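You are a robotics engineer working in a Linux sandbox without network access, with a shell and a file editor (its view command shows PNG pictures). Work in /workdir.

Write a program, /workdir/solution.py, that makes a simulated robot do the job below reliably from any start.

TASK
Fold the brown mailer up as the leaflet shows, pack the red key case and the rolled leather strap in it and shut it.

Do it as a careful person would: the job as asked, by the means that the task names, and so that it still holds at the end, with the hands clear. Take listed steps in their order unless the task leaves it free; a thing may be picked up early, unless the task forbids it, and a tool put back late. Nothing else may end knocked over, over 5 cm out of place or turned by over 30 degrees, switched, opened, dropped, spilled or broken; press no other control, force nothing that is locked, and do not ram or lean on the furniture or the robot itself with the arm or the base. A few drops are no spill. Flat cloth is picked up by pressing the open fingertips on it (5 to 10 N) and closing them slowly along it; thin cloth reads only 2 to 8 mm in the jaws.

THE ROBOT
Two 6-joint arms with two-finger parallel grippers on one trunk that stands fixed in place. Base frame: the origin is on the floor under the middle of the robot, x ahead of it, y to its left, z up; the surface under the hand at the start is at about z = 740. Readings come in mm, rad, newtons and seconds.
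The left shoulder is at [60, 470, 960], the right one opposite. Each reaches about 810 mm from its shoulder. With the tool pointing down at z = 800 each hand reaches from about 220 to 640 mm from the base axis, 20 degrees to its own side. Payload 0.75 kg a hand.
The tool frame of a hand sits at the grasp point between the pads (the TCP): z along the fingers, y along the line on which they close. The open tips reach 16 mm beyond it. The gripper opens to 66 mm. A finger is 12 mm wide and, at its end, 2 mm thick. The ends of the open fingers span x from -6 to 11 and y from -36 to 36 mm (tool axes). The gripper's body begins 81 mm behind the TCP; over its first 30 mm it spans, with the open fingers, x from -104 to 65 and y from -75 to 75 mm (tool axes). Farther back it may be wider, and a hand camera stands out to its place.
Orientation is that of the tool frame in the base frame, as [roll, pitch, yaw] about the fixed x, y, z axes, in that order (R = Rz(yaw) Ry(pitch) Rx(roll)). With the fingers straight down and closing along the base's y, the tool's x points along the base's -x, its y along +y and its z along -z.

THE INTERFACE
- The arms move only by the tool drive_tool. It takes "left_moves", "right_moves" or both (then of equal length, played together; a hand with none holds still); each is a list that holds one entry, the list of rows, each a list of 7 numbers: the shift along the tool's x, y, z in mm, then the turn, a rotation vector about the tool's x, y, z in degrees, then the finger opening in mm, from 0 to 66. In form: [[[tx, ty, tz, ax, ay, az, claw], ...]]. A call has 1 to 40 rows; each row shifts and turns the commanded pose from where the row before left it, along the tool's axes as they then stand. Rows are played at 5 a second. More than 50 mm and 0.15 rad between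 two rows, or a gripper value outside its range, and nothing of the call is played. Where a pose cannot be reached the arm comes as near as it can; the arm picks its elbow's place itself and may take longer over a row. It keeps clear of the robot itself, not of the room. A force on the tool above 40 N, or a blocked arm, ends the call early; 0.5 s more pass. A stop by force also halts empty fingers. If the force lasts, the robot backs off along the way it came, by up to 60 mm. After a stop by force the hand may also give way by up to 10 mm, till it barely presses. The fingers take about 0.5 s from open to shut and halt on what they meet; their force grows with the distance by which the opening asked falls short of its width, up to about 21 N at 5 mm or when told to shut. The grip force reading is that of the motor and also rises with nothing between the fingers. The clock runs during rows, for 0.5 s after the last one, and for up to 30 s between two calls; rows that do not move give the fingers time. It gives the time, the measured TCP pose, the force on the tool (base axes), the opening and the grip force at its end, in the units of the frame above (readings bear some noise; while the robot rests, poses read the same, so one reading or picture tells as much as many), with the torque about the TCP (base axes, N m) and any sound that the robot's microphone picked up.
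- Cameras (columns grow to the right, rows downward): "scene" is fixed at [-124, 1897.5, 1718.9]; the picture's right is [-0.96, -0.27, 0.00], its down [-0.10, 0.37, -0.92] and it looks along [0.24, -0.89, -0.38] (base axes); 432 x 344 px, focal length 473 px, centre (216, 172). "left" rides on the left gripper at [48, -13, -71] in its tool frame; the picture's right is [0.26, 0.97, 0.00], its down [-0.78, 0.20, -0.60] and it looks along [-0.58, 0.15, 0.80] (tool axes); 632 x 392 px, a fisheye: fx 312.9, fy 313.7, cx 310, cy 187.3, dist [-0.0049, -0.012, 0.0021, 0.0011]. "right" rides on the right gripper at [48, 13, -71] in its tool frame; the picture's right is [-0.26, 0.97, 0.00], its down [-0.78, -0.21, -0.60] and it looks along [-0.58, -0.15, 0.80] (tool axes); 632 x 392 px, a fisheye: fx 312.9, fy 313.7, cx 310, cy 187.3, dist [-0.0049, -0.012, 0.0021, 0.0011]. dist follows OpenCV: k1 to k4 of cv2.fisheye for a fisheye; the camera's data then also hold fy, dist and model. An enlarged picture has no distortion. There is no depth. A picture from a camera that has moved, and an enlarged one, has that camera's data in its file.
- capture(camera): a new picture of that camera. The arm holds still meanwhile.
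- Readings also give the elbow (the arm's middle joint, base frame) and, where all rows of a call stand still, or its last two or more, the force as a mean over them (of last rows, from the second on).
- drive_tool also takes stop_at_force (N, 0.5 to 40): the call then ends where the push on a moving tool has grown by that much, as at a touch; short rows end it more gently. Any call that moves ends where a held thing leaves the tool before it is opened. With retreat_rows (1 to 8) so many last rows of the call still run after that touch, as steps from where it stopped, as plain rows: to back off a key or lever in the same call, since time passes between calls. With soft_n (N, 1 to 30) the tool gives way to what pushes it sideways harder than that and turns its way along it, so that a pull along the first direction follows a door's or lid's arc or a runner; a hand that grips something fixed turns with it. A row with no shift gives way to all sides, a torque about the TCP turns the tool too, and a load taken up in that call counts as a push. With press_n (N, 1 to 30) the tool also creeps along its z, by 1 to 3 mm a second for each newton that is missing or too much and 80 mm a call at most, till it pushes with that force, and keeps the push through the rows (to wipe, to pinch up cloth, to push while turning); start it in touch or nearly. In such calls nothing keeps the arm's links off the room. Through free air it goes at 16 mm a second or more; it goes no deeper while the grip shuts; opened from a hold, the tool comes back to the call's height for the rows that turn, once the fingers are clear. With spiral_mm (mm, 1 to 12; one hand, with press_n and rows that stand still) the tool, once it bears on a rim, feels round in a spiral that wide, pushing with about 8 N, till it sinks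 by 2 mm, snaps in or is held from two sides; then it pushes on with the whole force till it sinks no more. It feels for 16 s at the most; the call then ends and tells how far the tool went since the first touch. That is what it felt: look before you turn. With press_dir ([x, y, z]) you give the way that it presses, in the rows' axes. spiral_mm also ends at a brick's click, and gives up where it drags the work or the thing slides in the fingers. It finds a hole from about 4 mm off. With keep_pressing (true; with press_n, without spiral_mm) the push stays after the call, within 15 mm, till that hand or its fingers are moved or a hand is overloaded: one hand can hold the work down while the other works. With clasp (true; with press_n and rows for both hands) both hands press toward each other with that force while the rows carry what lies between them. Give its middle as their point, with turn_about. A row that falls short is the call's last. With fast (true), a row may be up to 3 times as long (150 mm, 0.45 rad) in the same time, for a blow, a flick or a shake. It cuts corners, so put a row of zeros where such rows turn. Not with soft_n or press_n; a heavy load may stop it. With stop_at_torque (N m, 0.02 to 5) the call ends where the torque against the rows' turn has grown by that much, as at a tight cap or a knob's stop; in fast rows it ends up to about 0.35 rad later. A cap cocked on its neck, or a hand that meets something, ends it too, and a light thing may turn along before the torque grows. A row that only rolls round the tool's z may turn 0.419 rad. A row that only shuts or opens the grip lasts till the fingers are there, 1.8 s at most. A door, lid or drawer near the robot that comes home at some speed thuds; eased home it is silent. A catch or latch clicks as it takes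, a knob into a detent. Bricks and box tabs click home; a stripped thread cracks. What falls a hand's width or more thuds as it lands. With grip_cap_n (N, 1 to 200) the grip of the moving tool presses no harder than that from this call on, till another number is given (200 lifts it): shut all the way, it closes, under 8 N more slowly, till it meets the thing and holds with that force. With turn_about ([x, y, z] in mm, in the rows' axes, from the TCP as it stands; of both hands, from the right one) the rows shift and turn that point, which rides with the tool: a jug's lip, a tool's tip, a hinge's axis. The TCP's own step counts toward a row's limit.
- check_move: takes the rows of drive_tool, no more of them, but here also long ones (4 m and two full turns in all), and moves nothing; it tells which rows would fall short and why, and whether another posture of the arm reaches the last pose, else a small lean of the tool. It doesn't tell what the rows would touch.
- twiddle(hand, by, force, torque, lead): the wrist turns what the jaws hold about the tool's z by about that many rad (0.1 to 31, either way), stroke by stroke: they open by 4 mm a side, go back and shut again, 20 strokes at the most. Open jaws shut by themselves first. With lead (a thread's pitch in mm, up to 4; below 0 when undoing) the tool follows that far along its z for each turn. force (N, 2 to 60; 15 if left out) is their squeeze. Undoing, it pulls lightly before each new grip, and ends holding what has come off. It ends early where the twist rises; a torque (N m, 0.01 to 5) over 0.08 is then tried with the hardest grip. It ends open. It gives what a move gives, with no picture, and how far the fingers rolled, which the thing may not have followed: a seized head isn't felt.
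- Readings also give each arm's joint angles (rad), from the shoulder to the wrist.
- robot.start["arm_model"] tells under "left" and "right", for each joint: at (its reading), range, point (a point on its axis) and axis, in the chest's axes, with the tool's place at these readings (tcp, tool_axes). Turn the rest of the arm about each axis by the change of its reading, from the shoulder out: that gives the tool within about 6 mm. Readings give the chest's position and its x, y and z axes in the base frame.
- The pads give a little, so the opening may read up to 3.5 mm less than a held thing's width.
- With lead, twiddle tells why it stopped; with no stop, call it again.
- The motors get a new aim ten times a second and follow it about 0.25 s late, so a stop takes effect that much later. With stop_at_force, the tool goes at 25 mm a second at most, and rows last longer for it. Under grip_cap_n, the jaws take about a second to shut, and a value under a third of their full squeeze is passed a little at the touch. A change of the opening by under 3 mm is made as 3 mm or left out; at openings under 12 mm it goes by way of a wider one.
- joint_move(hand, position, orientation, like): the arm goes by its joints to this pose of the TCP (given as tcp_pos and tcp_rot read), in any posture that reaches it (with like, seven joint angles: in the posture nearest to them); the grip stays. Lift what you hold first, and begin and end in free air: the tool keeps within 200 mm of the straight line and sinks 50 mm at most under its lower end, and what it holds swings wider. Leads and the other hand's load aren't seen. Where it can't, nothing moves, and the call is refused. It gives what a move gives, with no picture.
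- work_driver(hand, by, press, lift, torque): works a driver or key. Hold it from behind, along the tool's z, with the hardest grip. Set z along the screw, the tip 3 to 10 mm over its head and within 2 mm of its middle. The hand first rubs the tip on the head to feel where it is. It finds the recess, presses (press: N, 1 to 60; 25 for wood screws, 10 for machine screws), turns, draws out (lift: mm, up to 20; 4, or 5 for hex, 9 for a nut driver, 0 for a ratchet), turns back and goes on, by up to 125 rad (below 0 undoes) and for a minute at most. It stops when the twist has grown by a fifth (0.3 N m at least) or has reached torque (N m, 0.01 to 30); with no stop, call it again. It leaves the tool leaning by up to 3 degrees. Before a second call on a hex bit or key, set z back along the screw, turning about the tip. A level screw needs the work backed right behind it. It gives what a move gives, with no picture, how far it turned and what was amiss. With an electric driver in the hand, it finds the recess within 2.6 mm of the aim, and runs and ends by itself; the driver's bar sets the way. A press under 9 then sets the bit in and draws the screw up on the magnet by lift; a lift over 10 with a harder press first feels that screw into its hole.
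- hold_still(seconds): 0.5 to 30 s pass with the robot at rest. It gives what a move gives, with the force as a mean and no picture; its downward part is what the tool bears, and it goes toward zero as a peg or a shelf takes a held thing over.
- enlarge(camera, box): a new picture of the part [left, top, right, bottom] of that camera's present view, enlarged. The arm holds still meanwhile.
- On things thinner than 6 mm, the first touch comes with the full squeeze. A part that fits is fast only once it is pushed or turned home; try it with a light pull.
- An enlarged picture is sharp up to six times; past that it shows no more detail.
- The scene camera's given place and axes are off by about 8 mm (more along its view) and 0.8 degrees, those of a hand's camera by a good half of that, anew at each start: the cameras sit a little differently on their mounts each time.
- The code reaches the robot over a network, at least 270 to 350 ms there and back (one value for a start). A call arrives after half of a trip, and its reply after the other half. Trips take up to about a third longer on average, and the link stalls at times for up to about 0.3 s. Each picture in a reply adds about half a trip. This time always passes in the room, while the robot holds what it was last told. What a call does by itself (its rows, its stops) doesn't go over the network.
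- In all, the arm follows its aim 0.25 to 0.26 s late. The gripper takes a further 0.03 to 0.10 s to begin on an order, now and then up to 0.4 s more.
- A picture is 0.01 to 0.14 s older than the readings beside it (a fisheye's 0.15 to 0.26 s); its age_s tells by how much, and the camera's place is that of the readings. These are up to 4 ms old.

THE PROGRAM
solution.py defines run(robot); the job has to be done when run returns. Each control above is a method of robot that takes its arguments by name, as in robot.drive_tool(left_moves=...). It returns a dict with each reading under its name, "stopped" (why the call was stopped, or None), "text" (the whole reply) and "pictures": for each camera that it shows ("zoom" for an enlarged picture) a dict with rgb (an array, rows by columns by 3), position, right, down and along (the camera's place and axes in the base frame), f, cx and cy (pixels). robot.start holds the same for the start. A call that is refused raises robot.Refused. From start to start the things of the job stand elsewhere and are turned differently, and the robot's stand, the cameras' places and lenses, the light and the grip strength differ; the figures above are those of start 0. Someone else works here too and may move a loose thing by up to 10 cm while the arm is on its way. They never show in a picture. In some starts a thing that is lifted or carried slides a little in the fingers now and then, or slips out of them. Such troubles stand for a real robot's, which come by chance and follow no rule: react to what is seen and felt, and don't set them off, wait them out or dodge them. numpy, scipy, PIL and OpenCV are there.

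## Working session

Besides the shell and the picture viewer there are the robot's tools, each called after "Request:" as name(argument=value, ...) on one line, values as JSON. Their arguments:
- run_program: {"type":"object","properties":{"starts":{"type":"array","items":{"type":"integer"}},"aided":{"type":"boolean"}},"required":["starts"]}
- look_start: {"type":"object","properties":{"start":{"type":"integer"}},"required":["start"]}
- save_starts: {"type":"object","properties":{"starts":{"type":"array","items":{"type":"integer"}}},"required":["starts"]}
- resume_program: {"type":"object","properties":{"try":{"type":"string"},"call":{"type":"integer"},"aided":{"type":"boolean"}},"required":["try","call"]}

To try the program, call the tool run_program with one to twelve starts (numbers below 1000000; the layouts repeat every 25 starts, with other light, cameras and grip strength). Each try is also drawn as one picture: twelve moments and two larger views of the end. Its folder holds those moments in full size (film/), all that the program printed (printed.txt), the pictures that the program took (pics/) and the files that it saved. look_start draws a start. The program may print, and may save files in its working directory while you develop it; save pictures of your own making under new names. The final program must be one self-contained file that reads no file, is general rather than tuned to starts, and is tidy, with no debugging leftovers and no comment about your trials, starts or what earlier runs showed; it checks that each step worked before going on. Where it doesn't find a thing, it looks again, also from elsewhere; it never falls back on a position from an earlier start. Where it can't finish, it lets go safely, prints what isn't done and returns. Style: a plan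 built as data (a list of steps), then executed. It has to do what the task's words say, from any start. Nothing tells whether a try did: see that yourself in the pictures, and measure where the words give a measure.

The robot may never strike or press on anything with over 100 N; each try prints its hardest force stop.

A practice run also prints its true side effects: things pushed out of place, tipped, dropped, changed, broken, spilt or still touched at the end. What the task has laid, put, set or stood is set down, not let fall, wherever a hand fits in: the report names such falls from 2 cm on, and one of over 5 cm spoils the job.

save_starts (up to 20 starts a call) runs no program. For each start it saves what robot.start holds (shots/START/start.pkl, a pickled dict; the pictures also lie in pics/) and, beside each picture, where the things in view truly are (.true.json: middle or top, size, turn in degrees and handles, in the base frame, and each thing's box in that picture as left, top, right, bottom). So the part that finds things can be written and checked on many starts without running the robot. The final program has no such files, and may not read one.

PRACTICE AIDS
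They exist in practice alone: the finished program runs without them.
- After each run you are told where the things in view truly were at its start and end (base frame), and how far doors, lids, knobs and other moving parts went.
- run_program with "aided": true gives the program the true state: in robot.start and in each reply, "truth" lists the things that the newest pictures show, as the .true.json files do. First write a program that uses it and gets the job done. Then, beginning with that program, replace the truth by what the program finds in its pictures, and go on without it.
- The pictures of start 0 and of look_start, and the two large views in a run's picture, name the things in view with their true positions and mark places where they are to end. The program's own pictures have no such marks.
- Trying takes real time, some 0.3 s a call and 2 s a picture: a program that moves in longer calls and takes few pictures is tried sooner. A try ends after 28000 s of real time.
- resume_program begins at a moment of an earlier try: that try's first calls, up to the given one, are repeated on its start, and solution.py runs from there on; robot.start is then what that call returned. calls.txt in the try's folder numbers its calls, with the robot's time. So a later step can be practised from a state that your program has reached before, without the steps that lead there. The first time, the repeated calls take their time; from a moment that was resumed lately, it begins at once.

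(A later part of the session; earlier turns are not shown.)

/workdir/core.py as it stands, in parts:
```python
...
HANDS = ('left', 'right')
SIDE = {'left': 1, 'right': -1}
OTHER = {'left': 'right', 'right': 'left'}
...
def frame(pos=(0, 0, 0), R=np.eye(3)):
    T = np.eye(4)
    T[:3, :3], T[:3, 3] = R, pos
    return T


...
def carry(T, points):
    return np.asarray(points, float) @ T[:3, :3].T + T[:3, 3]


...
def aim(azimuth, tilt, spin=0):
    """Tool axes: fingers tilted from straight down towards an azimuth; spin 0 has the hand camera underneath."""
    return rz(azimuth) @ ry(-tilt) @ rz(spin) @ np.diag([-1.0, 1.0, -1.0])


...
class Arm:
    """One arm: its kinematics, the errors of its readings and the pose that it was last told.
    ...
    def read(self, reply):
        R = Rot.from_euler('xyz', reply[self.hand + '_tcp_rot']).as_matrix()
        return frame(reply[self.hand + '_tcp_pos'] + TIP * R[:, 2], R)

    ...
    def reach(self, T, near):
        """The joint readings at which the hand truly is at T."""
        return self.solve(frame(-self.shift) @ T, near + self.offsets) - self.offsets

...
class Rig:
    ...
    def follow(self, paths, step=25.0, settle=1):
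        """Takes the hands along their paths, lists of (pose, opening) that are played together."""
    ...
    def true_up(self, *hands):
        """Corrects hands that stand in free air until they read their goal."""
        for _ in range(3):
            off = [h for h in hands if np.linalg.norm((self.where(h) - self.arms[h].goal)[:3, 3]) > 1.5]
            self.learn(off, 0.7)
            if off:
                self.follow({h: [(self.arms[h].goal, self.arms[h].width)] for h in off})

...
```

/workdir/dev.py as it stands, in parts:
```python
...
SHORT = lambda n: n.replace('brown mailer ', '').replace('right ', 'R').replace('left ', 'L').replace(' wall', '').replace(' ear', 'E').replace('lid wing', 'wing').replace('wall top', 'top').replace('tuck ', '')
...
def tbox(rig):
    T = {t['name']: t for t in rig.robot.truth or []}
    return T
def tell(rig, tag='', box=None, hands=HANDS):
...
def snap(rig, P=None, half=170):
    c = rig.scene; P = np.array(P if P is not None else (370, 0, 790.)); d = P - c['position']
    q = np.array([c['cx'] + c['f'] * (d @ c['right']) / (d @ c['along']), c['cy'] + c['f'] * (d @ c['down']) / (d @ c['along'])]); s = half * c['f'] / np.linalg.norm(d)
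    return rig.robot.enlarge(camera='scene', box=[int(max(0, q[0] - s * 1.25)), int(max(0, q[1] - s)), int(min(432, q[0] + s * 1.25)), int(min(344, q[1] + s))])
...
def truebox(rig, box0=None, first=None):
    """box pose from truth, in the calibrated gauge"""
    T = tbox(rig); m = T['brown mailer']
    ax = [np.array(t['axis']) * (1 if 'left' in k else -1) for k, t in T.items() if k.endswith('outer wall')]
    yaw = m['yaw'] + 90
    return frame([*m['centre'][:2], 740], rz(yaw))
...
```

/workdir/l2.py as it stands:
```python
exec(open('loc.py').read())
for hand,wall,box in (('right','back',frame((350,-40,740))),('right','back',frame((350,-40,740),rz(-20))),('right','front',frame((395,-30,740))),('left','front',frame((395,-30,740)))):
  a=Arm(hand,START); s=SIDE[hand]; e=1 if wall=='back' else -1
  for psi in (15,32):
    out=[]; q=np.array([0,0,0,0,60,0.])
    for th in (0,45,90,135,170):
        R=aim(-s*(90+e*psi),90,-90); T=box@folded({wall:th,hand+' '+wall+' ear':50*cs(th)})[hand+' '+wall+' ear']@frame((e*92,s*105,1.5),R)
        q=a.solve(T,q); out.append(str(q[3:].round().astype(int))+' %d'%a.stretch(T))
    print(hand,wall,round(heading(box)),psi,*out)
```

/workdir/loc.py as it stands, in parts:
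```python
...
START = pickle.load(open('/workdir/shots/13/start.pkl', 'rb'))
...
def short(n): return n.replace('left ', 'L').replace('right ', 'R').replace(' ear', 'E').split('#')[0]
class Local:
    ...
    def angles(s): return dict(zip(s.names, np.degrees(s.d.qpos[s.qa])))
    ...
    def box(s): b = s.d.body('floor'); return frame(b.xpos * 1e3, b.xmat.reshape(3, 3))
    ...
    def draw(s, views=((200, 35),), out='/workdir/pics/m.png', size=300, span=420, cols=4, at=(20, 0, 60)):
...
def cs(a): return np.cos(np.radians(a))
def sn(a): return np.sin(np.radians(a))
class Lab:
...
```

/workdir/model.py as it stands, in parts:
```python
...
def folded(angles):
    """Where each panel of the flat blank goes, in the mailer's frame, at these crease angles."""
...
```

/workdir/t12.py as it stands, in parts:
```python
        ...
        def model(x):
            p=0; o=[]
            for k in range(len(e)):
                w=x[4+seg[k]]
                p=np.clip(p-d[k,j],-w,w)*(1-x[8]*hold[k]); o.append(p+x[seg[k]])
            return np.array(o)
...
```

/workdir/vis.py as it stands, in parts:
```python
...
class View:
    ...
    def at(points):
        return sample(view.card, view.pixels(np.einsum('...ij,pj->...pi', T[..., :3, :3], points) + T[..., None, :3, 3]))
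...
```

```bash
cd /workdir; cat loc.py; cat l1.py; cat x1.py; cat e4.py
```

```text
"""local MuJoCo stand-in (design aid only)"""
import mujoco, pickle, copy
exec(open('/workdir/core.py').read()); exec(open('/workdir/model.py').read())
np.set_printoptions(precision=1, suppress=True, linewidth=220)
START = pickle.load(open('/workdir/shots/13/start.pkl', 'rb'))
KP = np.array([300, 600, 500, 40, 60, 30.]); SL = np.radians([.15, .75, .4, .14, .14, .14])
def f(a): return ' '.join('%.6g' % x for x in np.ravel(a))
NEG = dict(default=-60)
def build(mu_table=0.5, mu_card=0.4, mu_finger=1.0, kk=0.001, neg=-100):
    meshes = ''
    def body(n):
        nonlocal meshes
        par, c, o, out = PANELS[n]; out = np.array(out, float)
        parts = [out]
        if n == 'front': parts = [np.array([(-117, s * 11), (-117, s * 86), (-54, s * 86), (-54, s * 11)]) for s in (1, -1)] + [np.array([(-106, 11), (-54, 11), (-54, -11), (-106, -11)])]
        if n == 'floor': parts = [np.array(mirrored([(-53, 87), (53, 87)]))]
        s = '<body name="%s">' % n
        if par:
            e = out @ np.array([-o[1], o[0]]); near = abs((out - c) @ o) < 2; Ln = np.ptp(e[near]); k = kk * Ln / 58 * 57.3
            s += '<joint name="%s" pos="%s" axis="%s" stiffness="%g" damping="%g" frictionloss="%g" armature="2e-5" range="%g 178" solimpfriction="0.9999 0.9999 0.001" solreffriction="0.004 1"/>' % (n, f(np.r_[c, 1.5] / 1e3), f([o[1], -o[0], 0]), k, k * 0.03, k * np.radians(10), neg)
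        else: s += '<freejoint name="box"/>'
        for i, p in enumerate(parts):
            meshes += '<mesh name="%s%d" vertex="%s"/>' % (n, i, f([[u / 1e3, v / 1e3, z] for u, v in p for z in (0, .003)]))
            s += '<geom name="%s#%d" type="mesh" mesh="%s%d" density="150" friction="%g" contype="2" conaffinity="7"/>' % (n, i, n, i, mu_card)
        return s + ''.join(body(m) for m in PANELS if PANELS[m][0] == n) + '</body>'
    card = body('floor'); arms = act = eq = ''
    for s in (1, -1):
        v = [[x * (6 + .35 * d), s * y, -d] for d, t in ((0, 2), (62, 26.8)) for x in (1, -1) for y in (0, t)] + [[x * 22, s * y, -88] for x in (1, -1) for y in (0, 30)]
        meshes += '<mesh name="fing%d" vertex="%s"/>' % (s, f(np.array(v) / 1e3))
    for h in HANDS:
        a = Arm(h, START); H = h[0].upper()
        def J(i, ax):
            nonlocal act
            act += '<position name="%s%d" joint="%s%d" kp="%g"/>' % (H, i, H, i, KP[i])
            return '<joint name="%s%d" axis="%s" damping="%g" armature="%g" frictionloss="%g" solimpfriction="0.999 0.999 0.001"/><inertial pos="0 0 0" mass=".2" diaginertia="1e-3 1e-3 1e-3"/>' % (H, i, ax, KP[i] * .1, KP[i] * .001, KP[i] * SL[i])
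        def G(n, lo, hi): return '<geom name="%s %s" type="box" pos="%s" size="%s" class="hand"/>' % (H, n, f(np.add(lo, hi) / 2e3), f(np.subtract(hi, lo) / 2e3))
        fing = ''
        for s in (1, -1):
            fing += '<body name="%sf%d" gravcomp="1"><joint name="%sf%d" type="slide" axis="0 %d 0" range="0 0.034" damping="150" armature="0.3"/><geom name="%s f%+d" type="mesh" mesh="fing%d" mass=".05" class="hand"/></body>' % (H, s, H, s, s, H, s, s)
        act += '<position name="%sg" joint="%sf1" kp="16000" forcerange="-42 42"/>' % (H, H); eq += '<joint joint1="%sf1" joint2="%sf-1" solref="0.004 1" solimp="0.99 0.99 0.001"/>' % (H, H)
        cy = -12.7 * SIDE[h]
        arms += '<body gravcomp="1" pos="%s">%s<body gravcomp="1">%s<body gravcomp="1" pos="0 0 %g">%s<geom name="%s fore" type="capsule" fromto="0 0 0 %g 0 0" size=".028" class="hand"/><body gravcomp="1" pos="%g 0 0">%s<body gravcomp="1">%s<body gravcomp="1">%s<body name="%s" gravcomp="1" pos="%g 0 0" euler="0 90 0"><inertial pos="0 0 -.1" mass=".4" diaginertia="1e-3 1e-3 1e-3"/>%s</body></body></body></body></body></body></body>' % (
            f(a.shoulder / 1e3), J(0, '0 0 1'), J(1, '0 1 0'), a.upper / 1e3, J(2, '0 1 0'), H, a.fore / 1e3, a.fore / 1e3, J(3, '1 0 0'), J(4, '0 1 0'), J(5, '1 0 0'), h, a.wrist / 1e3,
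            fing + G('rail', (-22, -75, -120), (22, 75, -88)) + G('cam', (22, cy - 16, -115), (65, cy + 16, -84)) + G('d405', (-104, -21, -150), (-22, 21, -110)) + G('wrist', (-28, -30, -216), (28, 30, -120)))
    xml = '''<mujoco><option timestep="0.001" integrator="implicitfast" cone="elliptic" impratio="10"/><default><geom solref="0.004 1" solimp="0.97 0.995 0.001"/><default class="hand"><geom priority="2" friction="%g" contype="4" conaffinity="3"/></default></default>
<asset>%s</asset><worldbody><geom name="table" type="plane" size="2 2 .1" pos="0 0 .74" priority="1" friction="%g" contype="1" conaffinity="6"/><geom name="platform" type="box" pos="-.04 0 .74" size=".2 .7 .1" contype="1" conaffinity="6"/>%s%s
<body name="case" pos=".383 -.435 .748"><freejoint name="case"/><geom name="case" type="box" size=".0425 .023 .008" mass=".05" contype="2" conaffinity="7"/></body><body name="strap" pos=".37 .283 .751"><freejoint name="strap"/><geom name="strap" type="cylinder" size=".027 .011" mass=".04" contype="2" conaffinity="7"/></body></worldbody>
<contact>%s</contact><equality>%s</equality><actuator>%s</actuator></mujoco>''' % (mu_finger, meshes, mu_table, card, arms, ''.join('<exclude body1="%s outer" body2="%s inner"/><exclude body1="floor" body2="%s back ear"/><exclude body1="floor" body2="%s front ear"/>' % (h, h, h, h) for h in HANDS), eq, act)
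    return mujoco.MjModel.from_xml_string(xml)
def short(n): return n.replace('left ', 'L').replace('right ', 'R').replace(' ear', 'E').split('#')[0]
class Local:
    Refused = Exception
    def __init__(s, box, angles={}, sets={}, poses=None, items=None, **kw):
        s.m = m = build(**kw); s.d = d = mujoco.MjData(m); s.start = START; s.names = list(PANELS)[1:]
        s.qa = np.array([m.joint(n).qposadr[0] for n in s.names]); s.r0 = np.array([sets.get(n, max(0, angles.get(n, 0) - 10)) for n in s.names], float)
        d.qpos[s.qa] = np.radians([angles.get(n, 0) for n in s.names]); d.joint('box').qpos[:] = [*box[:3, 3] / 1e3, *Rot.from_matrix(box[:3, :3]).as_quat()[[3, 0, 1, 2]]]
        for k, p in (items or {}).items(): d.joint(k).qpos[:3] = np.array(p) / 1e3
        s.rig = Rig(s); s.kin = {h: Arm(h, START) for h in HANDS}; s.told = {}; s.q = {}; s.w = {}; s.hist = []; s.touch = {}; s.frames = []; s.latch = {}; s.peak = {}; s.n = 0
        for h in HANDS:
            a = s.rig.arms[h]; T = (poses or {}).get(h, frame((300, 300 * SIDE[h], 950), aim(-40 * SIDE[h], 0)))
            a.told = a.goal = s.told[h] = T; a.aimed = a.joints = s.q[h] = a.solve(T, np.array([0, 0, 0, 0, 70, 0.])); s.w[h] = 66
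            for i, x in enumerate(s.motor(s.q[h])): d.joint(h[0].upper() + str(i)).qpos = x
            for k in (1, -1): d.joint('%sf%d' % (h[0].upper(), k)).qpos = .033
        s.ctrl = s.target(); d.ctrl[:] = s.ctrl; s.play(s.ctrl, .3); s.rig.reply = s.reply()
    def motor(s, q): return np.radians([q[0], q[1], q[2] - q[1], *q[3:]])
    def target(s):
        out = []
        for h in HANDS:
            a = s.kin[h]; j = s.q[h]; T = a.place(j); lever = np.linalg.norm((T[:3, 3] - 150 * T[:3, 2] - a.shoulder)[:2]); fo = lever - a.upper * np.sin(np.radians(j[1]))
            sag = np.array([0, 0.0017 * (lever - 430), 0.0021 * (fo - 250), 0, -0.46 * (T[:2, 2] @ rz(j[0])[:2, 0]), 0])
            out += [s.w[h] / 2e3 - (.002 if s.w[h] == 0 else 0), *s.motor(j + a.MOTORS @ sag)]
        return np.array(out)
    def angles(s): return dict(zip(s.names, np.degrees(s.d.qpos[s.qa])))
    def play(s, goal, T):
        m, d = s.m, s.d; n = int(T / .01); c0 = s.ctrl; F = np.zeros(6)
        for i in range(n):
            d.ctrl[:] = c0 + (goal - c0) * (i + 1) / n
            q = np.degrees(d.qpos[s.qa]); s.r0 = np.where(q > s.r0, np.maximum(s.r0, np.minimum(q - 31.7, .6 * (q - 31.7))), np.minimum(s.r0, np.where(q > -41, q + 41, .6 * (q + 41))))
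            for h in HANDS:
                k = [s.names.index(h + ' ' + x) for x in ('outer', 'top', 'inner')]
                if abs(q[k[0]] - 90) < 6 and q[k].sum() > 267: s.latch[h] = True
                if s.latch.get(h):
                    s.r0[k] = 90
                    for x in k: m.jnt_stiffness[m.joint(s.names[x]).id] = 3
            m.qpos_spring[s.qa] = np.radians(s.r0)
            mujoco.mj_step(m, d, 10)
            if i % 5 == 0:
                now = {}
                for j, c in enumerate(d.contact):
                    a, b = sorted((m.geom(c.geom1).name, m.geom(c.geom2).name))
                    if 'table' in (a, b) and a[1] != ' ': continue
                    mujoco.mj_contactForce(m, d, j, F); k = short(a) + '~' + short(b); now[k] = now.get(k, 0) + F[0]
                for k, x in now.items(): s.touch[k] = max(s.touch.get(k, 0), x)
        s.ctrl = goal
        for k, x in s.angles().items(): s.peak[k] = max(s.peak.get(k, 0), x)
    def tip(s, h): b = s.d.body(h); return frame(b.xpos * 1e3, b.xmat.reshape(3, 3))
    def box(s): b = s.d.body('floor'); return frame(b.xpos * 1e3, b.xmat.reshape(3, 3))
    def reply(s):
        r = dict(t=s.d.time, stopped=None, text='')
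        for h in HANDS:
            T = s.tip(h); H = h[0].upper(); j = [s.d.joint(H + str(i)).qpos[0] for i in range(6)]
            r.update({h + '_tcp_pos': T[:3, 3] - TIP * T[:3, 2], h + '_tcp_rot': Rot.from_matrix(T[:3, :3]).as_euler('xyz'), h + '_width': round(2e3 * s.d.joint(H + 'f1').qpos[0], 1),
                      h + '_joint angles': [0, 0, 0, 0, -SIDE[h] * j[3], j[4], -SIDE[h] * j[5]], h + '_ft_force': np.zeros(3)})
        return r
    def drive_tool(s, left_moves=None, right_moves=None, **kw):
        mv = {h: x[0] for h, x in (('left', left_moves), ('right', right_moves)) if x}; back = frame((0, 0, -TIP)); s.n += 1
        for i in range(len(list(mv.values())[0])):
            for h, rows in mv.items():
                r = rows[i]; assert np.linalg.norm(r[:3]) <= 50 and np.linalg.norm(r[3:6]) <= 8.59, r
                s.told[h] = s.told[h] @ back @ frame(r[:3], turn(r[3:6])) @ inv(back); s.q[h] = s.kin[h].solve(s.told[h], s.q[h]); s.w[h] = r[6]
            s.play(s.target(), .2); s.clear()
        s.play(s.ctrl, .4)
        return s.reply()
    def hold_still(s, seconds): s.play(s.ctrl, seconds); return s.reply()
    def clear(s):
        m, d = s.m, s.d
        if not hasattr(s, 'hg'): s.hg = {H: [g for g in range(m.ngeom) if m.geom(g).name.startswith(H + ' ')] for H in 'LR'}; s.gap = {}
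        def note(k, x):
            if x != 0: s.gap[k] = min(s.gap.get(k, 999), x * 1e3)
        if np.linalg.norm((s.tip('left') - s.tip('right'))[:3, 3]) < 330:
            note('hands', min(mujoco.mj_geomDistance(m, d, a, b, .1, None) for a in s.hg['L'] for b in s.hg['R']))
        for h in HANDS:
            H = h[0].upper(); T = s.tip(h); w = T[:3, 3] - 216 * T[:3, 2]
            note(H + 'plat', min(mujoco.mj_geomDistance(m, d, a, m.geom('platform').id, .1, None) for a in s.hg[H]))
            note(H + 'reach', (590 - s.kin[h].stretch(T)) / 1e3 + .02); note(H + 'pitch', abs(s.q[h][4]) / 1e3 + .015)
    def say(s, tag='', pic=False):
        B = s.box(); q = s.angles(); tilt = np.degrees(np.arccos(min(1, B[2, 2])))
        print('%-9s box %s y%.1f t%.0f' % (tag, B[:3, 3] - (0, 0, 740), heading(B), tilt), ' '.join('%s=%d' % (short(k), round(x)) for k, x in q.items() if abs(x) > 1.5), '|', ' '.join('%s:%.0f' % (k.replace(' ', ''), x) for k, x in sorted(s.touch.items()) if x > .3),
              '|', ' '.join('%s=%.0f' % (k, x) for k, x in getattr(s, 'gap', {}).items() if x < 25))
        s.touch = {}; s.gap = {}
        if pic: s.frames.append((tag, s.d.qpos.copy()))
    def draw(s, views=((200, 35),), out='/workdir/pics/m.png', size=300, span=420, cols=4, at=(20, 0, 60)):
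        ims = []; m = s.m; d = mujoco.MjData(m); col = np.array([(60, 140, 200) if '#' in n else (200, 200, 200) if n == 'table' else (120, 90, 90) if n[:2] == 'L ' else (90, 120, 90) if n[:2] == 'R ' else (60, 60, 160) for n in (m.geom(g).name for g in range(m.ngeom))], float)
        for tag, qp in s.frames:
            d.qpos[:] = qp; mujoco.mj_kinematics(m, d); b = d.body('floor'); R0 = rz(heading(frame(R=b.xmat.reshape(3, 3)))); c = b.xpos + R0 @ at / 1e3
            for az, el in views:
                R = R0 @ rz(az) @ ry(-el); eye = c + R[:, 0] * 3; g = (np.arange(size) / size - .5) * span / 1e3
                V = (c + g[None, :, None] * R[:, 1] - g[int(size * .1):, None, None] * R[:, 2] - eye); sh = V.shape[:2]; V = V.reshape(-1, 3); V /= np.linalg.norm(V, axis=1)[:, None]
                gid = np.zeros((len(V), 1), np.int32); nor = np.zeros((len(V), 3))
                for k in range(len(V)): mujoco.mj_ray(m, d, eye, V[k], None, 1, -1, gid[k], nor[k])
                gid = gid[:, 0]
                lam = abs(nor.reshape(-1, 3) @ (R @ np.array([.75, .35, .55]))); im = (col[gid] * (.45 + .6 * lam[:, None])).reshape(*sh, 3); im[gid.reshape(sh) < 0] = 255
                G = gid.reshape(sh); im[1:, 1:][(G[1:, 1:] != G[:-1, 1:]) | (G[1:, 1:] != G[1:, :-1])] *= .45
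                im = np.ascontiguousarray(im.clip(0, 255).astype(np.uint8)); cv2.putText(im, tag, (3, 14), 0, .5, (0, 0, 255), 1); ims.append(im)
        from mont import mont; mont(out, ims, cols)
def cs(a): return np.cos(np.radians(a))
def sn(a): return np.sin(np.radians(a))
class Lab:
    def __init__(s, S): s.S, s.rig = S, S.rig; s.track()
    def track(s): B = s.S.box(); s.box = frame((*B[:2, 3], 740), rz(heading(B))); s.angles = s.S.angles()
    def P(s, p, R, w=0, finger=0, on=np.eye(4)): return (s.box @ on @ frame(np.array(p) - finger * R[:, 1] * w / 2, R), w)
    def go(s, step=25, settle=1, **p): s.rig.follow(p, step=step, settle=settle)
    def travel(s, **p): s.rig.travel(p)
    def say(s, tag, pic=0, q=''):
        s.S.say(tag, pic)
        for h in HANDS:
            if h[0] in q: print('      q', s.rig.arms[h].joints.round())
    def ang(s, n): return s.S.angles()[n]
exec(open('loc.py').read()); exec(open('x1.py').read())
S=Local(frame((350,-40,740)))
try: script(Lab(S))
finally: S.draw(((300,25),),cols=3,size=360)
def script(L):
    P,go=L.P,L.go; rig=L.rig
    H=aim(-85,50,90); hp=np.array([-28,60,0])
    L.travel(left=[P(hp+(0,0,70),H)]); go(left=[P(hp+(0,0,10),H)]); go(8,left=[P(hp+(0,3,-7),H)]); L.say('hold'); L.track()
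    Q=lambda r,a,z=0:P((85,-85-r*cs(a),z+r*sn(a)),aim(90,12,-90),30,-1)
    L.travel(right=[Q(60,0,60)]); go(right=[Q(56,0,6)]); rig.true_up('right'); go(4,right=[Q(54,0,0),Q(39,0,0)]); L.say('pin')
    go(18,right=[Q(50-o,a,.5) for a,o in ((15,11),(30,10),(45,9),(60,7),(72,5))]); L.say('lift')
    go(right=[Q(70,60,10)]); L.say('rel'); L.track()
    E=lambda v,z,w=30:P((97,-v,z),aim(92,52,-90),w,-1)
    def G(th,w=12,out=0,r=43,v=97):
        R=aim(92,np.interp(th,(0,45),(52,56)),-90+min(th,100)); 
        return P(np.array([54+r*cs(th),-v,1.5+r*sn(th)])+np.array([-sn(th),0,cs(th)])*(v-85)*.7*cs(th)-out*R[:,2],R,w)
    go(right=[Q(110,40,20)])
    L.travel(right=[E(150,60),E(145,4)]+[G(t) for t in range(0,106,15)]); go(right=[E(143,6)]); rig.true_up('right'); go(8,right=[E(140,4),E(108,4),G(0)]); L.say('in',1,'r')
    for a,b in ((0,45),(45,105)):
        go(14,right=[G(t) for t in range(a+15,b+1,15)]); L.say('th%d'%b,1,'r')
    go(14,right=[G(t,20) for t in (90,75,62)]+[G(62,20,55)]); L.say('rel'); L.track()
    def W(th,lift=0,v=76,r=45):
        return P((54+r*cs(th)+(5+lift)*sn(th),-v,1.5+r*sn(th)-(5+lift)*cs(th)),aim(103,np.interp(th,(110,170),(57,35)),0))
    go(right=[W(55,12,150),W(55,8,110),W(55,4)]); L.say('behind',1,'r')
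    go(12,right=[W(t) for t in (70,85,100,115)]); L.say('115',1)
    go(left=[P(hp+(0,5,12),H),P(hp+(0,120,70),H)]); L.say('off')
    go(10,right=[W(t) for t in (130,150)]); L.say('150')
    for t in (165,175,185): go(10,right=[W(t)]); L.say(str(t),t==175,'r')
    go(12,right=[W(t) for t in (170,150,135,120,105,90)]); L.say('back')
    go(right=[W(85,15),W(85,15,160)]); L.say('done')
def run(robot):
    rig,ex=load(robot,'023_start13/st_ear.pkl'); L=Lab(rig,ex['box'],ex['G']); P=L.P; L.track()
    def QQ(c,az,R,w,f):
        d=rz(az)[:,0]; c=np.array(c,float)
        return lambda rad,a,z=0:P(c-d*rad*cs(a)+[0,0,z+rad*sn(a)],R,w,f)
    Q=QQ((-85,-85,1.5),90,aim(90,0,-90),0,0)
    A=lambda:ang(rig,'RfrontE')
    out=['start',A()]
    L.go(right=[Q(80,50),Q(80,90),Q(70,125),Q(44,125)],step=20); out+=['in',A()]
    for a in (96,90,84,76,66,56,46):
        L.go(right=[Q(44,b) for b in range(110,a,-15)]+[Q(44,a)],step=8); x=A()
        L.go(right=[Q(44,b) for b in range(a+10,125,15)],step=6); out.append((x,A()))
    print(out)
    L.go(right=[Q(75,115),Q(80,70),Q(75,35),Q(44,35)],step=20); out=['out',A()]
    Q=QQ((-85,-85,1.5),90,aim(90,30,-90),0,0)
    L.go(right=[Q(44,35)],step=20)
    for a,t in ((75,0),(85,0),(100,0),(100,25),(120,0),(140,0),(140,25)):
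        L.go(right=[Q(42,b) for b in range(45,a,15)]+[Q(42,a)],step=10); x=A()
        if t: rig.reply=rig.robot.hold_still(seconds=t)
        L.go(right=[Q(42,b) for b in range(a-10,40,-15)],step=8); out.append((t,x,A()))
    rig.reply=rig.robot.hold_still(seconds=30); out.append(A())
    print(out)
```

View /workdir/start0/pics/000_scene.png

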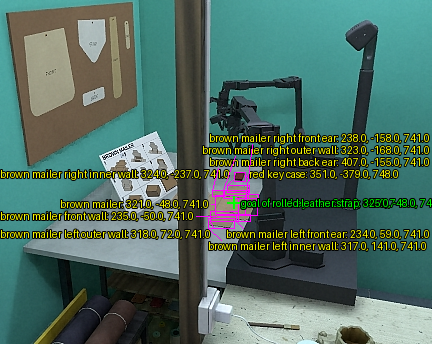

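```bash
cd /workdir; ls pics; ls runs; ls runs/025*; cat mont.py
```

```text
blank.png
blank_raw.png
m.png
m1.png
m2.png
003_start2
004_start13
005_start11
005_start13
006_start0
006_start11
007_start0
007_start13
008_start13
009_start13
010_start13
011_start13
012_start13
013_start13
014_start13
015_start13
016_start13
016_start4
017_start13
018_start13
019_start13
020_start13
021_start13
022_start13
023_start13
024_start13
025_start13
calls.txt
film
film.png
pics
printed.txt
solution.py
import sys,cv2,numpy as np
def mont(out,files,cols=3,w=None):
    ims=[cv2.imread(f) if isinstance(f,str) else f for f in files]
    if w: ims=[cv2.resize(i,(w,int(i.shape[0]*w/i.shape[1])),interpolation=cv2.INTER_CUBIC if w>i.shape[1] else cv2.INTER_AREA) for i in ims]
    for i,f in zip(ims,files):
        if isinstance(f,str): cv2.putText(i,f.split('/')[-1][:-4],(3,14),0,0.5,(0,255,255),1)
    H=max(i.shape[0] for i in ims); W=max(i.shape[1] for i in ims)
    rows=(len(ims)+cols-1)//cols
    M=np.zeros((rows*H,cols*W,3),np.uint8)
    for k,i in enumerate(ims): M[k//cols*H:k//cols*H+i.shape[0],k%cols*W:k%cols*W+i.shape[1]]=i
    cv2.imwrite(out,M)
if __name__=='__main__':
    mont(sys.argv[1],sys.argv[4:],int(sys.argv[2]),int(sys.argv[3]))
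```

View /workdir/pics/blank.png

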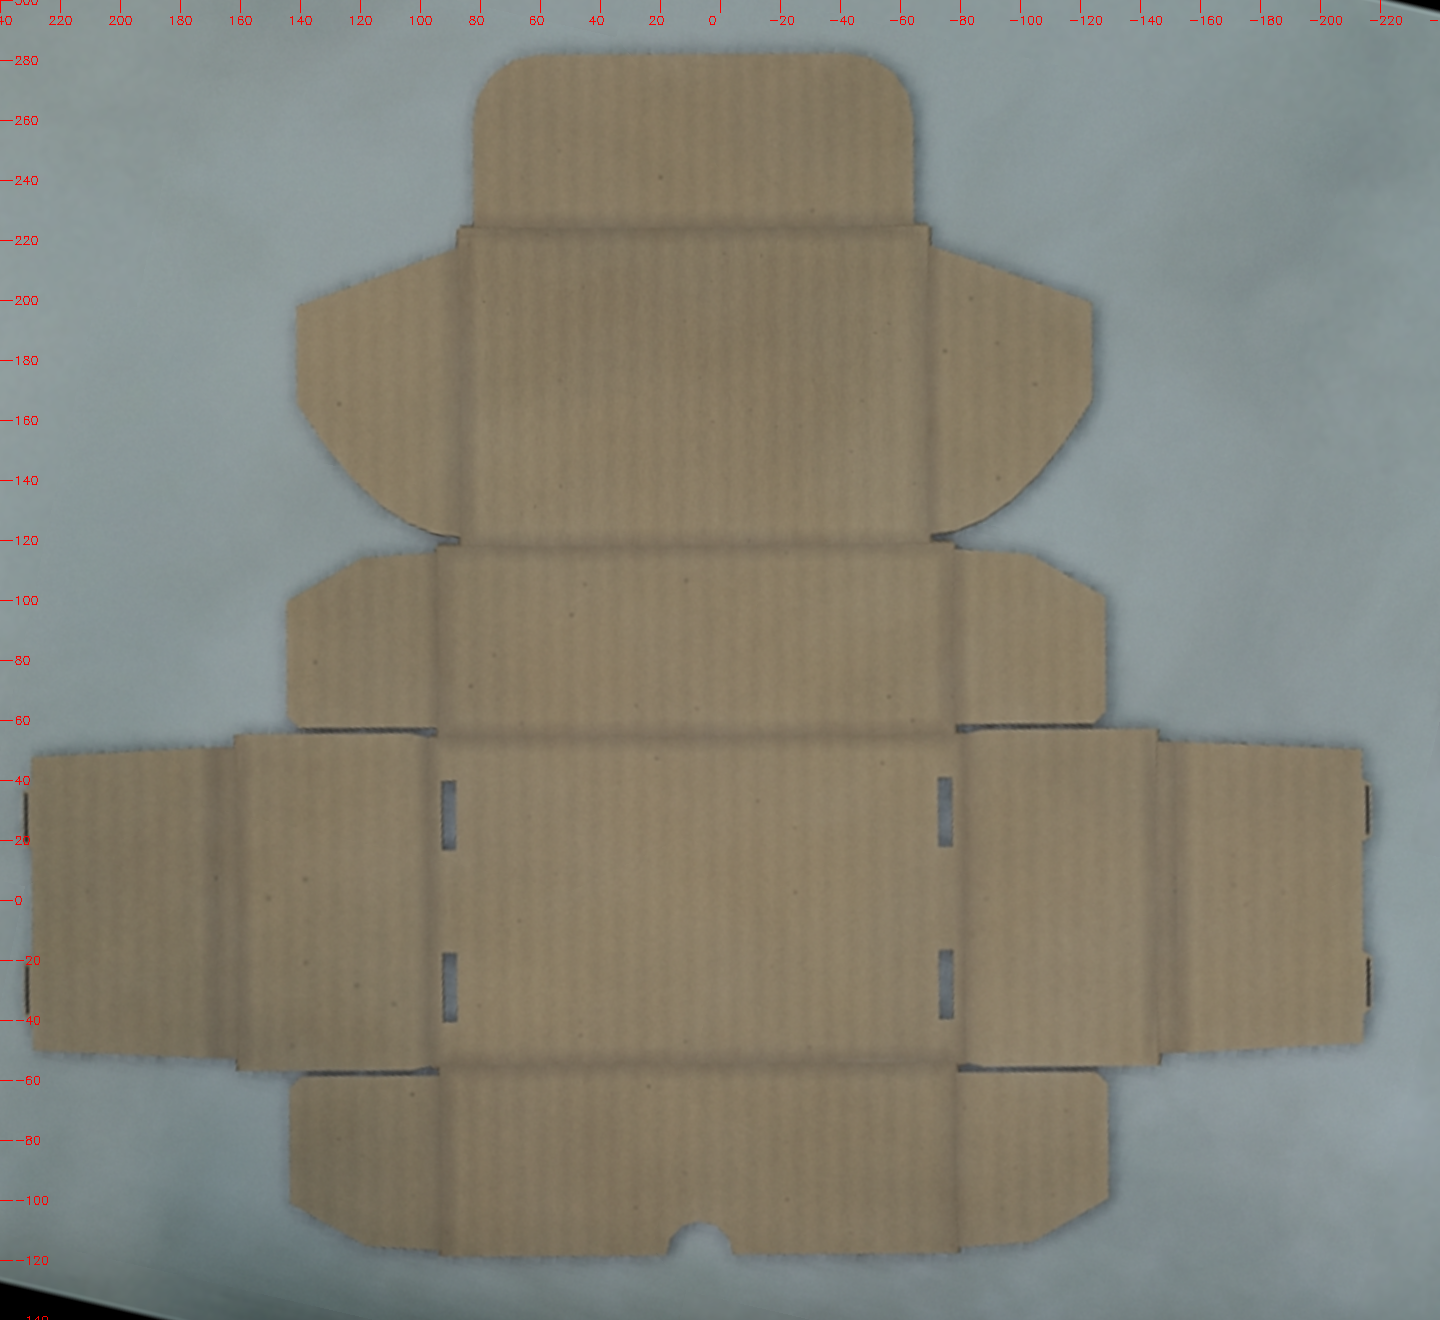

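```bash
cd /workdir; ls runs/003_start2 runs/003_start2/pics runs/004_start13/pics | head -80; cat shots/13/pics/*scene.true.json | head -c 5000
```

```text
runs/003_start2:
calls.txt
film
film.png
pics
printed.txt
solution.py

runs/003_start2/pics:
000_left.json
000_left.png
000_right.json
000_right.png
000_scene.json
000_scene.png
001_zoom.json
001_zoom.png
002_zoom.json
002_zoom.png
003_zoom.json
003_zoom.png
004_zoom.json
004_zoom.png
005_zoom.json
005_zoom.png
006_zoom.json
006_zoom.png
007_zoom.json
007_zoom.png
008_zoom.json
008_zoom.png
009_zoom.json
009_zoom.png
010_zoom.json
010_zoom.png

runs/004_start13/pics:
000_left.json
000_left.png
000_right.json
000_right.png
000_scene.json
000_scene.png
006_left.json
006_left.png
008_left.json
008_left.png
009_zoom.json
009_zoom.png
011_left.json
011_left.png
018_zoom.json
018_zoom.png
020_zoom.json
020_zoom.png
023_zoom.json
023_zoom.png
026_zoom.json
026_zoom.png
{"time_s": 0.0, "things": [{"name": "brown mailer", "centre": [320.0, -93.0, 741.0], "size": [176.0, 108.0, 3.0], "yaw": -85.0, "tilt": 0, "foot_top_z": [740.0, 743.0], "box": [236, 196, 281, 220]}, {"name": "red key case", "centre": [383.0, -435.0, 748.0], "size": [85.0, 46.0, 16.0], "yaw": 19.0, "tilt": 0, "foot_top_z": [740.0, 756.0], "box": [229, 168, 255, 176]}, {"name": "brown mailer inside", "top": [324.0, -93.0, 743.0], "size": [132.0, 81.0], "yaw": -85.0}, {"name": "rolled leather strap", "centre": [370.0, 283.0, 751.0], "size": [54.0, 54.0, 22.0], "yaw": -90.0, "tilt": 0, "foot_top_z": [740.0, 762.0], "box": [203, 265, 236, 294]}, {"name": "brown mailer right inner wall", "centre": [337.0, -281.0, 741.0], "handles": [[339.0, -305.0, 741.0]], "moves": "turns", "axis": [-1.0, -0.09, 0.0], "pivot": [334.0, -250.0, 741.0], "now": 0.0, "shut_open": [90.0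, 0.0], "box": [237, 183, 270, 189]}, {"name": "brown mailer right wall top", "centre": [334.0, -247.0, 741.0], "moves": "turns", "axis": [-1.0, -0.09, 0.0], "pivot": [334.0, -244.0, 741.0], "now": 0.0, "shut_open": [90.0, 0.0], "box": [240, 189, 270, 190]}, {"name": "brown mailer right outer wall", "centre": [331.0, -213.0, 741.0], "moves": "turns", "axis": [-1.0, -0.09, 0.0], "pivot": [328.0, -181.0, 741.0], "now": -0.0, "shut_open": [90.0, 0.0], "box": [236, 189, 274, 197]}, {"name": "brown mailer right back ear", "centre": [414.0, -193.0, 741.0], "handles": [[411.0, -212.0, 741.0]], "moves": "turns", "axis": [-1.0, -0.09, 0.0], "pivot": [413.0, -170.0, 741.0], "now": 0.0, "shut_open": [90.0, 0.0], "box": [215, 191, 235, 196]}, {"name": "brown mailer left back ear", "centre": [393.0, 23.0, 741.0], "handles": [[388.0, 41.0, 741.0]], "moves": "turns", "axis": [1.0, 0.09, 0.0], "pivot": [398.0, 0.0, 741.0], "now": 0.0, "shut_open": [90.0, 0.0], "box": [212, 218, 235, 228]}, {"name": "brown mailer left outer wall", "centre": [308.0, 26.0, 741.0], "moves": "turns", "axis": [1.0, 0.09, 0.0], "pivot": [311.0, -5.0, 741.0], "now": -0.0, "shut_open": [90.0, 0.0], "box": [236, 219, 286, 232]}, {"name": "brown mailer left wall top", "centre": [305.0, 61.0, 741.0], "moves": "turns", "axis": [1.0, 0.09, 0.0], "pivot": [305.0, 58.0, 741.0], "now": 0.0, "shut_open": [90.0, 0.0], "box": [238, 230, 284, 232]}, {"name": "brown mailer right front ear", "centre": [246.0, -209.0, 741.0], "handles": [[252.0, -227.0, 741.0]], "moves": "turns", "axis": [-1.0, -0.09, 0.0], "pivot": [242.0, -186.0, 741.0], "now": -0.0, "shut_open": [90.0, 0.0], "box": [273, 192, 294, 197]}, {"name": "brown mailer left inner wall", "centre": [302.0, 95.0, 741.0], "handles": [[300.0, 118.0, 741.0]], "moves": "turns",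 "axis": [1.0, 0.09, 0.0], "pivot": [305.0, 64.0, 741.0], "now": 0.0, "shut_open": [90.0, 0.0], "box": [238, 231, 287, 246]}, {"name": "brown mailer left lid wing", "centre": [479.0, 23.0, 741.0], "handles": [[487.0, 46.0, 741.0]], "moves": "turns", "axis": [1.0, 0.09, 0.0], "pivot": [479.0, -1.0, 741.0], "now": 0.0, "shut_open": [90.0, 0.0], "box": [171, 216, 210, 226]}, {"name": "brown mailer back wall", "centre": [405.0, -85.0, 741.0], "moves": "turns", "axis": [0.09, -1.0, 0.0], "pivot": [373.0, -88.0, 741.0], "now": -0.0, "shut_open": [90.0, 0.0], "box": [210, 196, 237, 220]}, {"name": "brown mailer left front ear", "centre": [226.0, 7.0, 741.0], "handles": [[228.0, 26.0, 741.0]], "moves": "turns", "axis": [1.0, 0.09, 0.0], "pivot": [226.0, -17.0, 741.0], "now": -0.0, "shut_open": [90.0, 0.0], "box": [283, 220, 308, 230]}]}
```

```bash
cd /workdir; mkdir -p old; mv e[1-6].py t[0-9]*.py l2.py kin.py lib0.py vis0.py pnp.pkl old/ 2>/dev/null
python3 - <<'E'
s=open('dev.py').read()
a=s.index('class Lab:'); b=s.index('def cs(a)')
s=s[:a]+'''class Lab:
    """experiment helper: poses in the box frame (right-hand conventions, mirrored for left), box tracked from truth"""
    def __init__(s, rig, box, G=None):
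        s.rig, s.box = rig, box
        s.G = G if G is not None else frame(box[:3, 3] - truebox(rig)[:3, 3])
    def P(s, h, p, R, w=0, finger=0, on=np.eye(4)):
        T = on @ frame(np.array(p) - finger * R[:, 1] * w / 2, R); M = np.diag([1., -SIDE[h], 1, 1])
        return (s.box @ M @ T @ M, w)
    def track(s): s.box = s.G @ truebox(s.rig)
    def say(s, tag, pic=0, q=''):
        if pic: snap(s.rig, carry(s.box, (20, 0, 50)), 170)
        tell(s.rig, tag, s.box, [h for h in HANDS if h[0] in q])
    def go(s, step=25, settle=1, **paths): s.rig.follow(paths, step=step, settle=settle)
    def travel(s, **p): s.rig.travel(p)
    def save(s, tag, **k): save(s.rig, tag, box=s.box, G=s.G, **k)
    def ang(s, n):
        for k, t in tbox(s.rig).items():
            if SHORT(k) == n: return t['now']
'''+s[b:]
open('dev.py','w').write(s)
s=open('loc.py').read()
s=s.replace("    def P(s, p, R, w=0, finger=0, on=np.eye(4)): return (s.box @ on @ frame(np.array(p) - finger * R[:, 1] * w / 2, R), w)\n","""    def P(s, h, p, R, w=0, finger=0, on=np.eye(4)):
        T = on @ frame(np.array(p) - finger * R[:, 1] * w / 2, R); M = np.diag([1., -SIDE[h], 1, 1])
        return (s.box @ M @ T @ M, w)
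    def save(s, *a, **k): pass
""").replace("def ang(s, n): return s.S.angles()[n]","def ang(s, n): return {short(k): x for k, x in s.S.angles().items()}[n]")
open('loc.py','w').write(s)
E
cat > mk.sh <<'E'
#!/bin/bash
cd /workdir; cat core.py model.py vis.py dev.py "$@" > solution.py; python3 -c "import solution"
E
cat > x1.py <<'E'
def hold(L,h,at=(0,-55),R=aim(90,20,0),w=50):
    P=lambda z:L.P(h,(*at,z),R,w)
    L.travel(**{h:[P(90),P(-7)]}); L.go(**{h:[P(12)]}); L.go(8,**{h:[P(-7)]})
def unhold(L,h,at=(0,-55),R=aim(90,20,0),w=50):
    L.go(**{h:[L.P(h,(*at,15),R,w),L.P(h,(at[0],at[1]-110,120),R,w)]})
def ear_lift(L,h,u,top=92):
    Q=lambda r,a,z=0:L.P(h,(u,-85-r*cs(a),z+r*sn(a)),aim(90,12,-90*np.sign(u)),30,-np.sign(u))
    L.travel(**{h:[Q(60,0,70),Q(40,90)]}); L.go(**{h:[Q(56,0,6)]}); L.rig.true_up(h); L.go(4,**{h:[Q(54,0,0),Q(39,0,0)]})
    L.go(18,**{h:[Q(50-o,a,.5) for a,o in ((15,11),(30,10),(45,9),(60,7),(75,7),(top,9))]}); L.say('lift',0,h[0])
    L.go(**{h:[Q(50,70),Q(62,55),Q(75,55,40)]}); L.say('rel')
def pinch(L,h,wall,th,ph,w=0,out=0,r=40,s=16,psi=25,sp=-90,shift=(0,0,0)):
    k=1 if wall=='back' else -1
    on=frame(shift)@folded({wall:th,'right %s ear'%wall:ph})['right %s ear'%wall]
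    R=aim(90+k*psi,90,sp*k)
    return L.P(h,np.array([k*(54+r),-85-s,1.5])-out*R[:,2],R,w,0,on)
def script1(L):
    for h in HANDS:
        hold(L,OTHER[h]); L.say('hold',0,OTHER[h][0]); L.track()
        ear_lift(L,h,80); 
        L.go(**{h:[L.P(h,(60,-200,140),aim(90,12,-90),30)]})
        unhold(L,OTHER[h]); L.track()
    L.say('ears',1); L.save('ears')
def script2(L,wall='back',sp=-90):
    B=lambda *a,**k:{h:[pinch(L,h,wall,*x,sp=sp,**k) for x in a] for h in HANDS}
    ph=lambda t:46*cs(t)
    L.track()
    L.travel(**B((0,46,22,90),*[(t,ph(t)) for t in range(0,171,17)])); L.go(**B((0,46,22,45))); L.rig.true_up(*HANDS); L.go(10,**B((0,46,22,0))); L.say('in',1,'lr')
    L.go(settle=4,**B((0,46,0))); L.say('pinch',0,'lr')
    for a,b in ((0,45),(45,90),(90,120),(120,150),(150,170)):
        L.go(14,**B(*[(t,ph(t)) for t in np.linspace(a,b,4)[1:]])); L.say('th%d'%b,b in(90,170),'lr')
    L.go(14,**B(*[(t,ph(t)) for t in (155,140,125,110,95,85)])); L.say('back',0,'lr')
    L.go(settle=3,**B((85,4,24))); L.go(**B((85,4,24,70))); L.say('off',1)
E
cat > l1.py <<'E'
exec(open('loc.py').read()); exec(open('x1.py').read())
S=Local(frame((367,-34,740)))
try: L=Lab(S); script1(L); script2(L)
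finally: S.draw(((300,25),),cols=3,size=360)
E
time python3 l1.py
```

```text
hold      box [367.6 -32.7  -0. ] y-0.0 t0  | Rf+1~floor:14 Rf-1~floor:25 | 
      q [ 45.  50.  48.  28.  31. -68.]
lift      box [369.1 -31.9  -0. ] y-0.5 t0 LbackE=98 | Lf+1~LbackE:25 Lf+1~table:11 Rf+1~floor:21 Rf-1~floor:34 | 
      q [-45.  62.  21. -10.  61. -41.]
rel       box [369.1 -31.8  -0. ] y-0.5 t0 LbackE=49 | Lf+1~LbackE:20 Rf+1~floor:22 Rf-1~floor:6 | 
hold      box [369.6 -34.4  -0. ] y-0.4 t0 LbackE=49 | Lf+1~floor:24 Lf-1~floor:13 Rf+1~floor:22 Rf-1~floor:4 | 
      q [-50.  57.  40. -22.  36.  56.]
lift      box [371.1 -35.3  -0. ] y0.2 t0 LbackE=49 RbackE=99 | Lf+1~floor:17 Lf-1~floor:18 Rf-1~RbackE:28 Rf-1~table:46 | 
      q [40. 53. 30. 12. 53. 34.]
rel       box [371.2 -35.4  -0. ] y0.2 t0 LbackE=49 RbackE=50 | Lf+1~floor:5 Lf-1~floor:18 Rf-1~RbackE:15 | 
ears      box [370.7 -34.8   0. ] y0.1 t0 LbackE=49 RbackE=50 | Lf+1~floor:3 Lf-1~floor:18 | Traceback (most recent call last):
  File "/workdir/l1.py", line 3, in <module>
    try: L=Lab(S); script1(L); script2(L)
                               ~~~~~~~^^^
  File "<string>", line 27, in script2
  File "<string>", line 156, in travel
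  File "<string>", line 234, in travel
  File "<string>", line 241, in play
Trouble: the left hand cannot reach [499. 119. 813.], joints [ -21.   70.   24.  127.  -82. -174.]

real	0m7.022s
user	0m6.842s
sys	0m0.165s
```

```bash
cd /workdir; cat > k1.py <<'E'
exec(open('loc.py').read()); exec(open('x1.py').read())
class K(Lab):
    def __init__(s,box): s.box=box
arm=Arm('right',START)
def show(poses,tag):
    print(tag)
    seen=[]
    for near in itertools.product([0],[0],[0],(-120,0,120),(-60,60),(-120,0,120)):
        way=[arm.reach(poses[0],np.array(near,float))]
        if any(abs(way[0]-s).max()<1 for s in seen): continue
        seen.append(way[0])
        for T in poses[1:]: way.append(arm.reach(T,way[-1]))
        m=min(map(Arm.margin,way))
        if m>-25: print('  margin %.0f'%m,' '.join('%d,%d,%d'%tuple(w[3:]) for w in way[::3]),'stretch %d'%max(map(arm.stretch,poses)))
if __name__=='__main__':
  for wall,x in (('back',350),('front',400)):
    L=K(frame((x,0,740)))
    for psi in (10,25,40):
      for sp in (-90,90):
        show([pinch(L,'right',wall,t,46*cs(t),sp=sp,psi=psi)[0] for t in np.linspace(0,170,19)],'%s psi %d sp %d'%(wall,psi,sp))
E
python3 k1.py
```

```text
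back psi 10 sp -90
  margin 12 -119,-51,162 -82,-34,107 -52,-53,50 -66,-71,23 -88,-70,7 -101,-55,-7 -86,-31,-39 stretch 481
back psi 10 sp 90
  margin 12 60,51,162 97,34,107 127,53,50 113,71,23 91,70,7 78,55,-7 93,31,-39 stretch 481
back psi 25 sp -90
  margin 2 -128,-72,171 -115,-45,137 -80,-42,75 -76,-54,34 -89,-53,10 -92,-37,-11 -39,-22,-78 stretch 535
back psi 25 sp 90
  margin 2 51,72,171 64,45,137 99,42,75 103,54,34 90,53,10 87,37,-11 140,22,-78 stretch 535
back psi 40 sp -90
  margin -8 -129,-96,182 -131,-64,153 -113,-44,107 -95,-41,55 -93,-36,20 -74,-19,-23 13,-28,-120 stretch 590
back psi 40 sp 90
  margin -19 50,96,182 48,64,153 66,44,107 84,41,55 86,36,20 105,19,-23 193,28,-120 stretch 590
front psi 10 sp -90
  margin 19 -44,-28,-80 -91,-43,-23 -87,-64,-6 -67,-74,7 -45,-66,30 -51,-39,70 -102,-38,139 stretch 404
front psi 10 sp 90
  margin 19 135,28,-80 88,43,-23 92,64,-6 112,74,7 134,66,30 128,39,70 77,38,139 stretch 404
front psi 25 sp -90
  margin 18 1,-34,-113 -67,-28,-39 -82,-47,-6 -71,-56,15 -63,-48,47 -91,-37,106 -121,-55,156 stretch 457
front psi 25 sp 90
  margin -7 181,34,-113 112,28,-39 97,47,-6 108,56,15 116,48,47 88,37,106 58,55,156 stretch 457
front psi 40 sp -90
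  margin 9 31,-47,-130 -15,-18,-80 -76,-28,-3 -81,-38,31 -93,-38,78 -121,-48,134 -130,-74,165 stretch 513
front psi 40 sp 90
```

```bash
cd /workdir; cat > k2.py <<'E'
exec(open('k1.py').read().split("if __name__")[0])
for x,y in ((320,0),(350,0),(367,-34),(367,34),(320,40),(320,-40)):
    L=K(frame((x,y,740)))
    for psi,p0 in ((22,48),(22,56),(30,56)):
        show([pinch(L,'right','back',t,p0*cs(t),sp=90,psi=psi,r=44)[0] for t in np.linspace(0,170,19)],'%d %d psi %d p0 %d'%(x,y,psi,p0))
E
python3 k2.py | paste - - 
```

```text
320 0 psi 22 p0 48	  margin 5 53,64,169 71,39,132 112,42,64 110,58,27 94,56,5 88,39,-13 138,21,-75 stretch 503
320 0 psi 22 p0 56	  margin -6 44,65,180 61,34,146 117,38,64 111,57,26 89,56,9 74,38,-1 114,10,-52 stretch 513
320 0 psi 30 p0 56	  margin -9 43,77,183 50,44,156 96,34,84 104,48,35 88,47,12 77,28,-1 183,10,-116 stretch 541
350 0 psi 22 p0 48	  margin 1 50,68,173 66,41,137 106,42,70 106,57,32 89,57,10 82,40,-8 126,20,-66 stretch 530
350 0 psi 22 p0 56	  margin -9 42,70,183 56,37,150 110,37,70 107,57,31 84,58,14 68,41,2 95,11,-36 stretch 539
350 0 psi 30 p0 56	  margin -13 42,82,186 47,48,159 89,35,90 99,49,40 83,49,17 70,30,3 167,8,-103 stretch 567
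367 -34 psi 22 p0 48	  margin 3 49,71,170 64,44,134 100,45,71 100,60,33 85,60,10 78,43,-9 119,23,-64 stretch 531
367 -34 psi 22 p0 56	  margin -7 41,72,180 55,39,147 104,40,71 101,59,32 80,60,13 66,43,0 95,14,-41 stretch 539
367 -34 psi 30 p0 56	  margin -10 40,85,184 46,50,156 85,38,90 94,51,41 79,52,17 69,33,0 149,11,-91 stretch 567
367 34 psi 22 p0 48	  margin -6 49,72,180 62,42,145 103,39,77 106,54,37 89,55,16 78,40,0 117,16,-54 stretch 561
367 34 psi 22 p0 56	  margin -17 -138,-74,10 -128,-38,-20 -72,-34,-102 -72,-54,-143 -95,-56,-159 -115,-41,-169 -108,-11,-190 stretch 571
  margin -16 41,74,190 51,38,159 107,34,77 107,54,36 84,56,20 64,41,10 71,11,-10 stretch 571	367 34 psi 30 p0 56
  margin -25 -137,-90,16 -135,-50,-13 -95,-34,-80 -82,-46,-133 -99,-48,-155 -115,-31,-167 -198,3,-96 stretch 599	  margin -22 42,90,196 44,50,166 84,34,99 97,46,46 80,48,24 64,31,12 -18,-3,83 stretch 599
320 40 psi 22 p0 48	  margin -1 53,64,174 69,37,139 114,39,68 114,54,29 96,53,9 87,36,-7 138,16,-71 stretch 524
320 40 psi 22 p0 56	  margin -12 44,66,186 57,33,154 119,34,67 115,54,29 91,54,13 72,36,5 95,7,-29 stretch 535
320 40 psi 30 p0 56	  margin -18 -136,-78,9 -131,-44,-16 -84,-31,-90 -72,-45,-141 -90,-45,-162 -106,-26,-172 -154,6,-135 stretch 562
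  margin -15 43,78,189 48,44,163 95,31,89 107,45,38 89,45,17 73,26,7 25,-6,44 stretch 562	320 -40 psi 22 p0 48
  margin 9 52,65,164 72,40,126 109,46,62 106,61,24 90,58,2 87,41,-18 136,25,-78 stretch 485	320 -40 psi 22 p0 56
  margin -1 44,65,175 63,35,139 114,41,61 107,60,24 86,59,6 74,40,-6 120,14,-63 stretch 494	320 -40 psi 30 p0 56
  margin -4 42,76,178 51,44,150 95,37,80 101,51,32 85,50,9 79,30,-8 171,14,-108 stretch 522	
```

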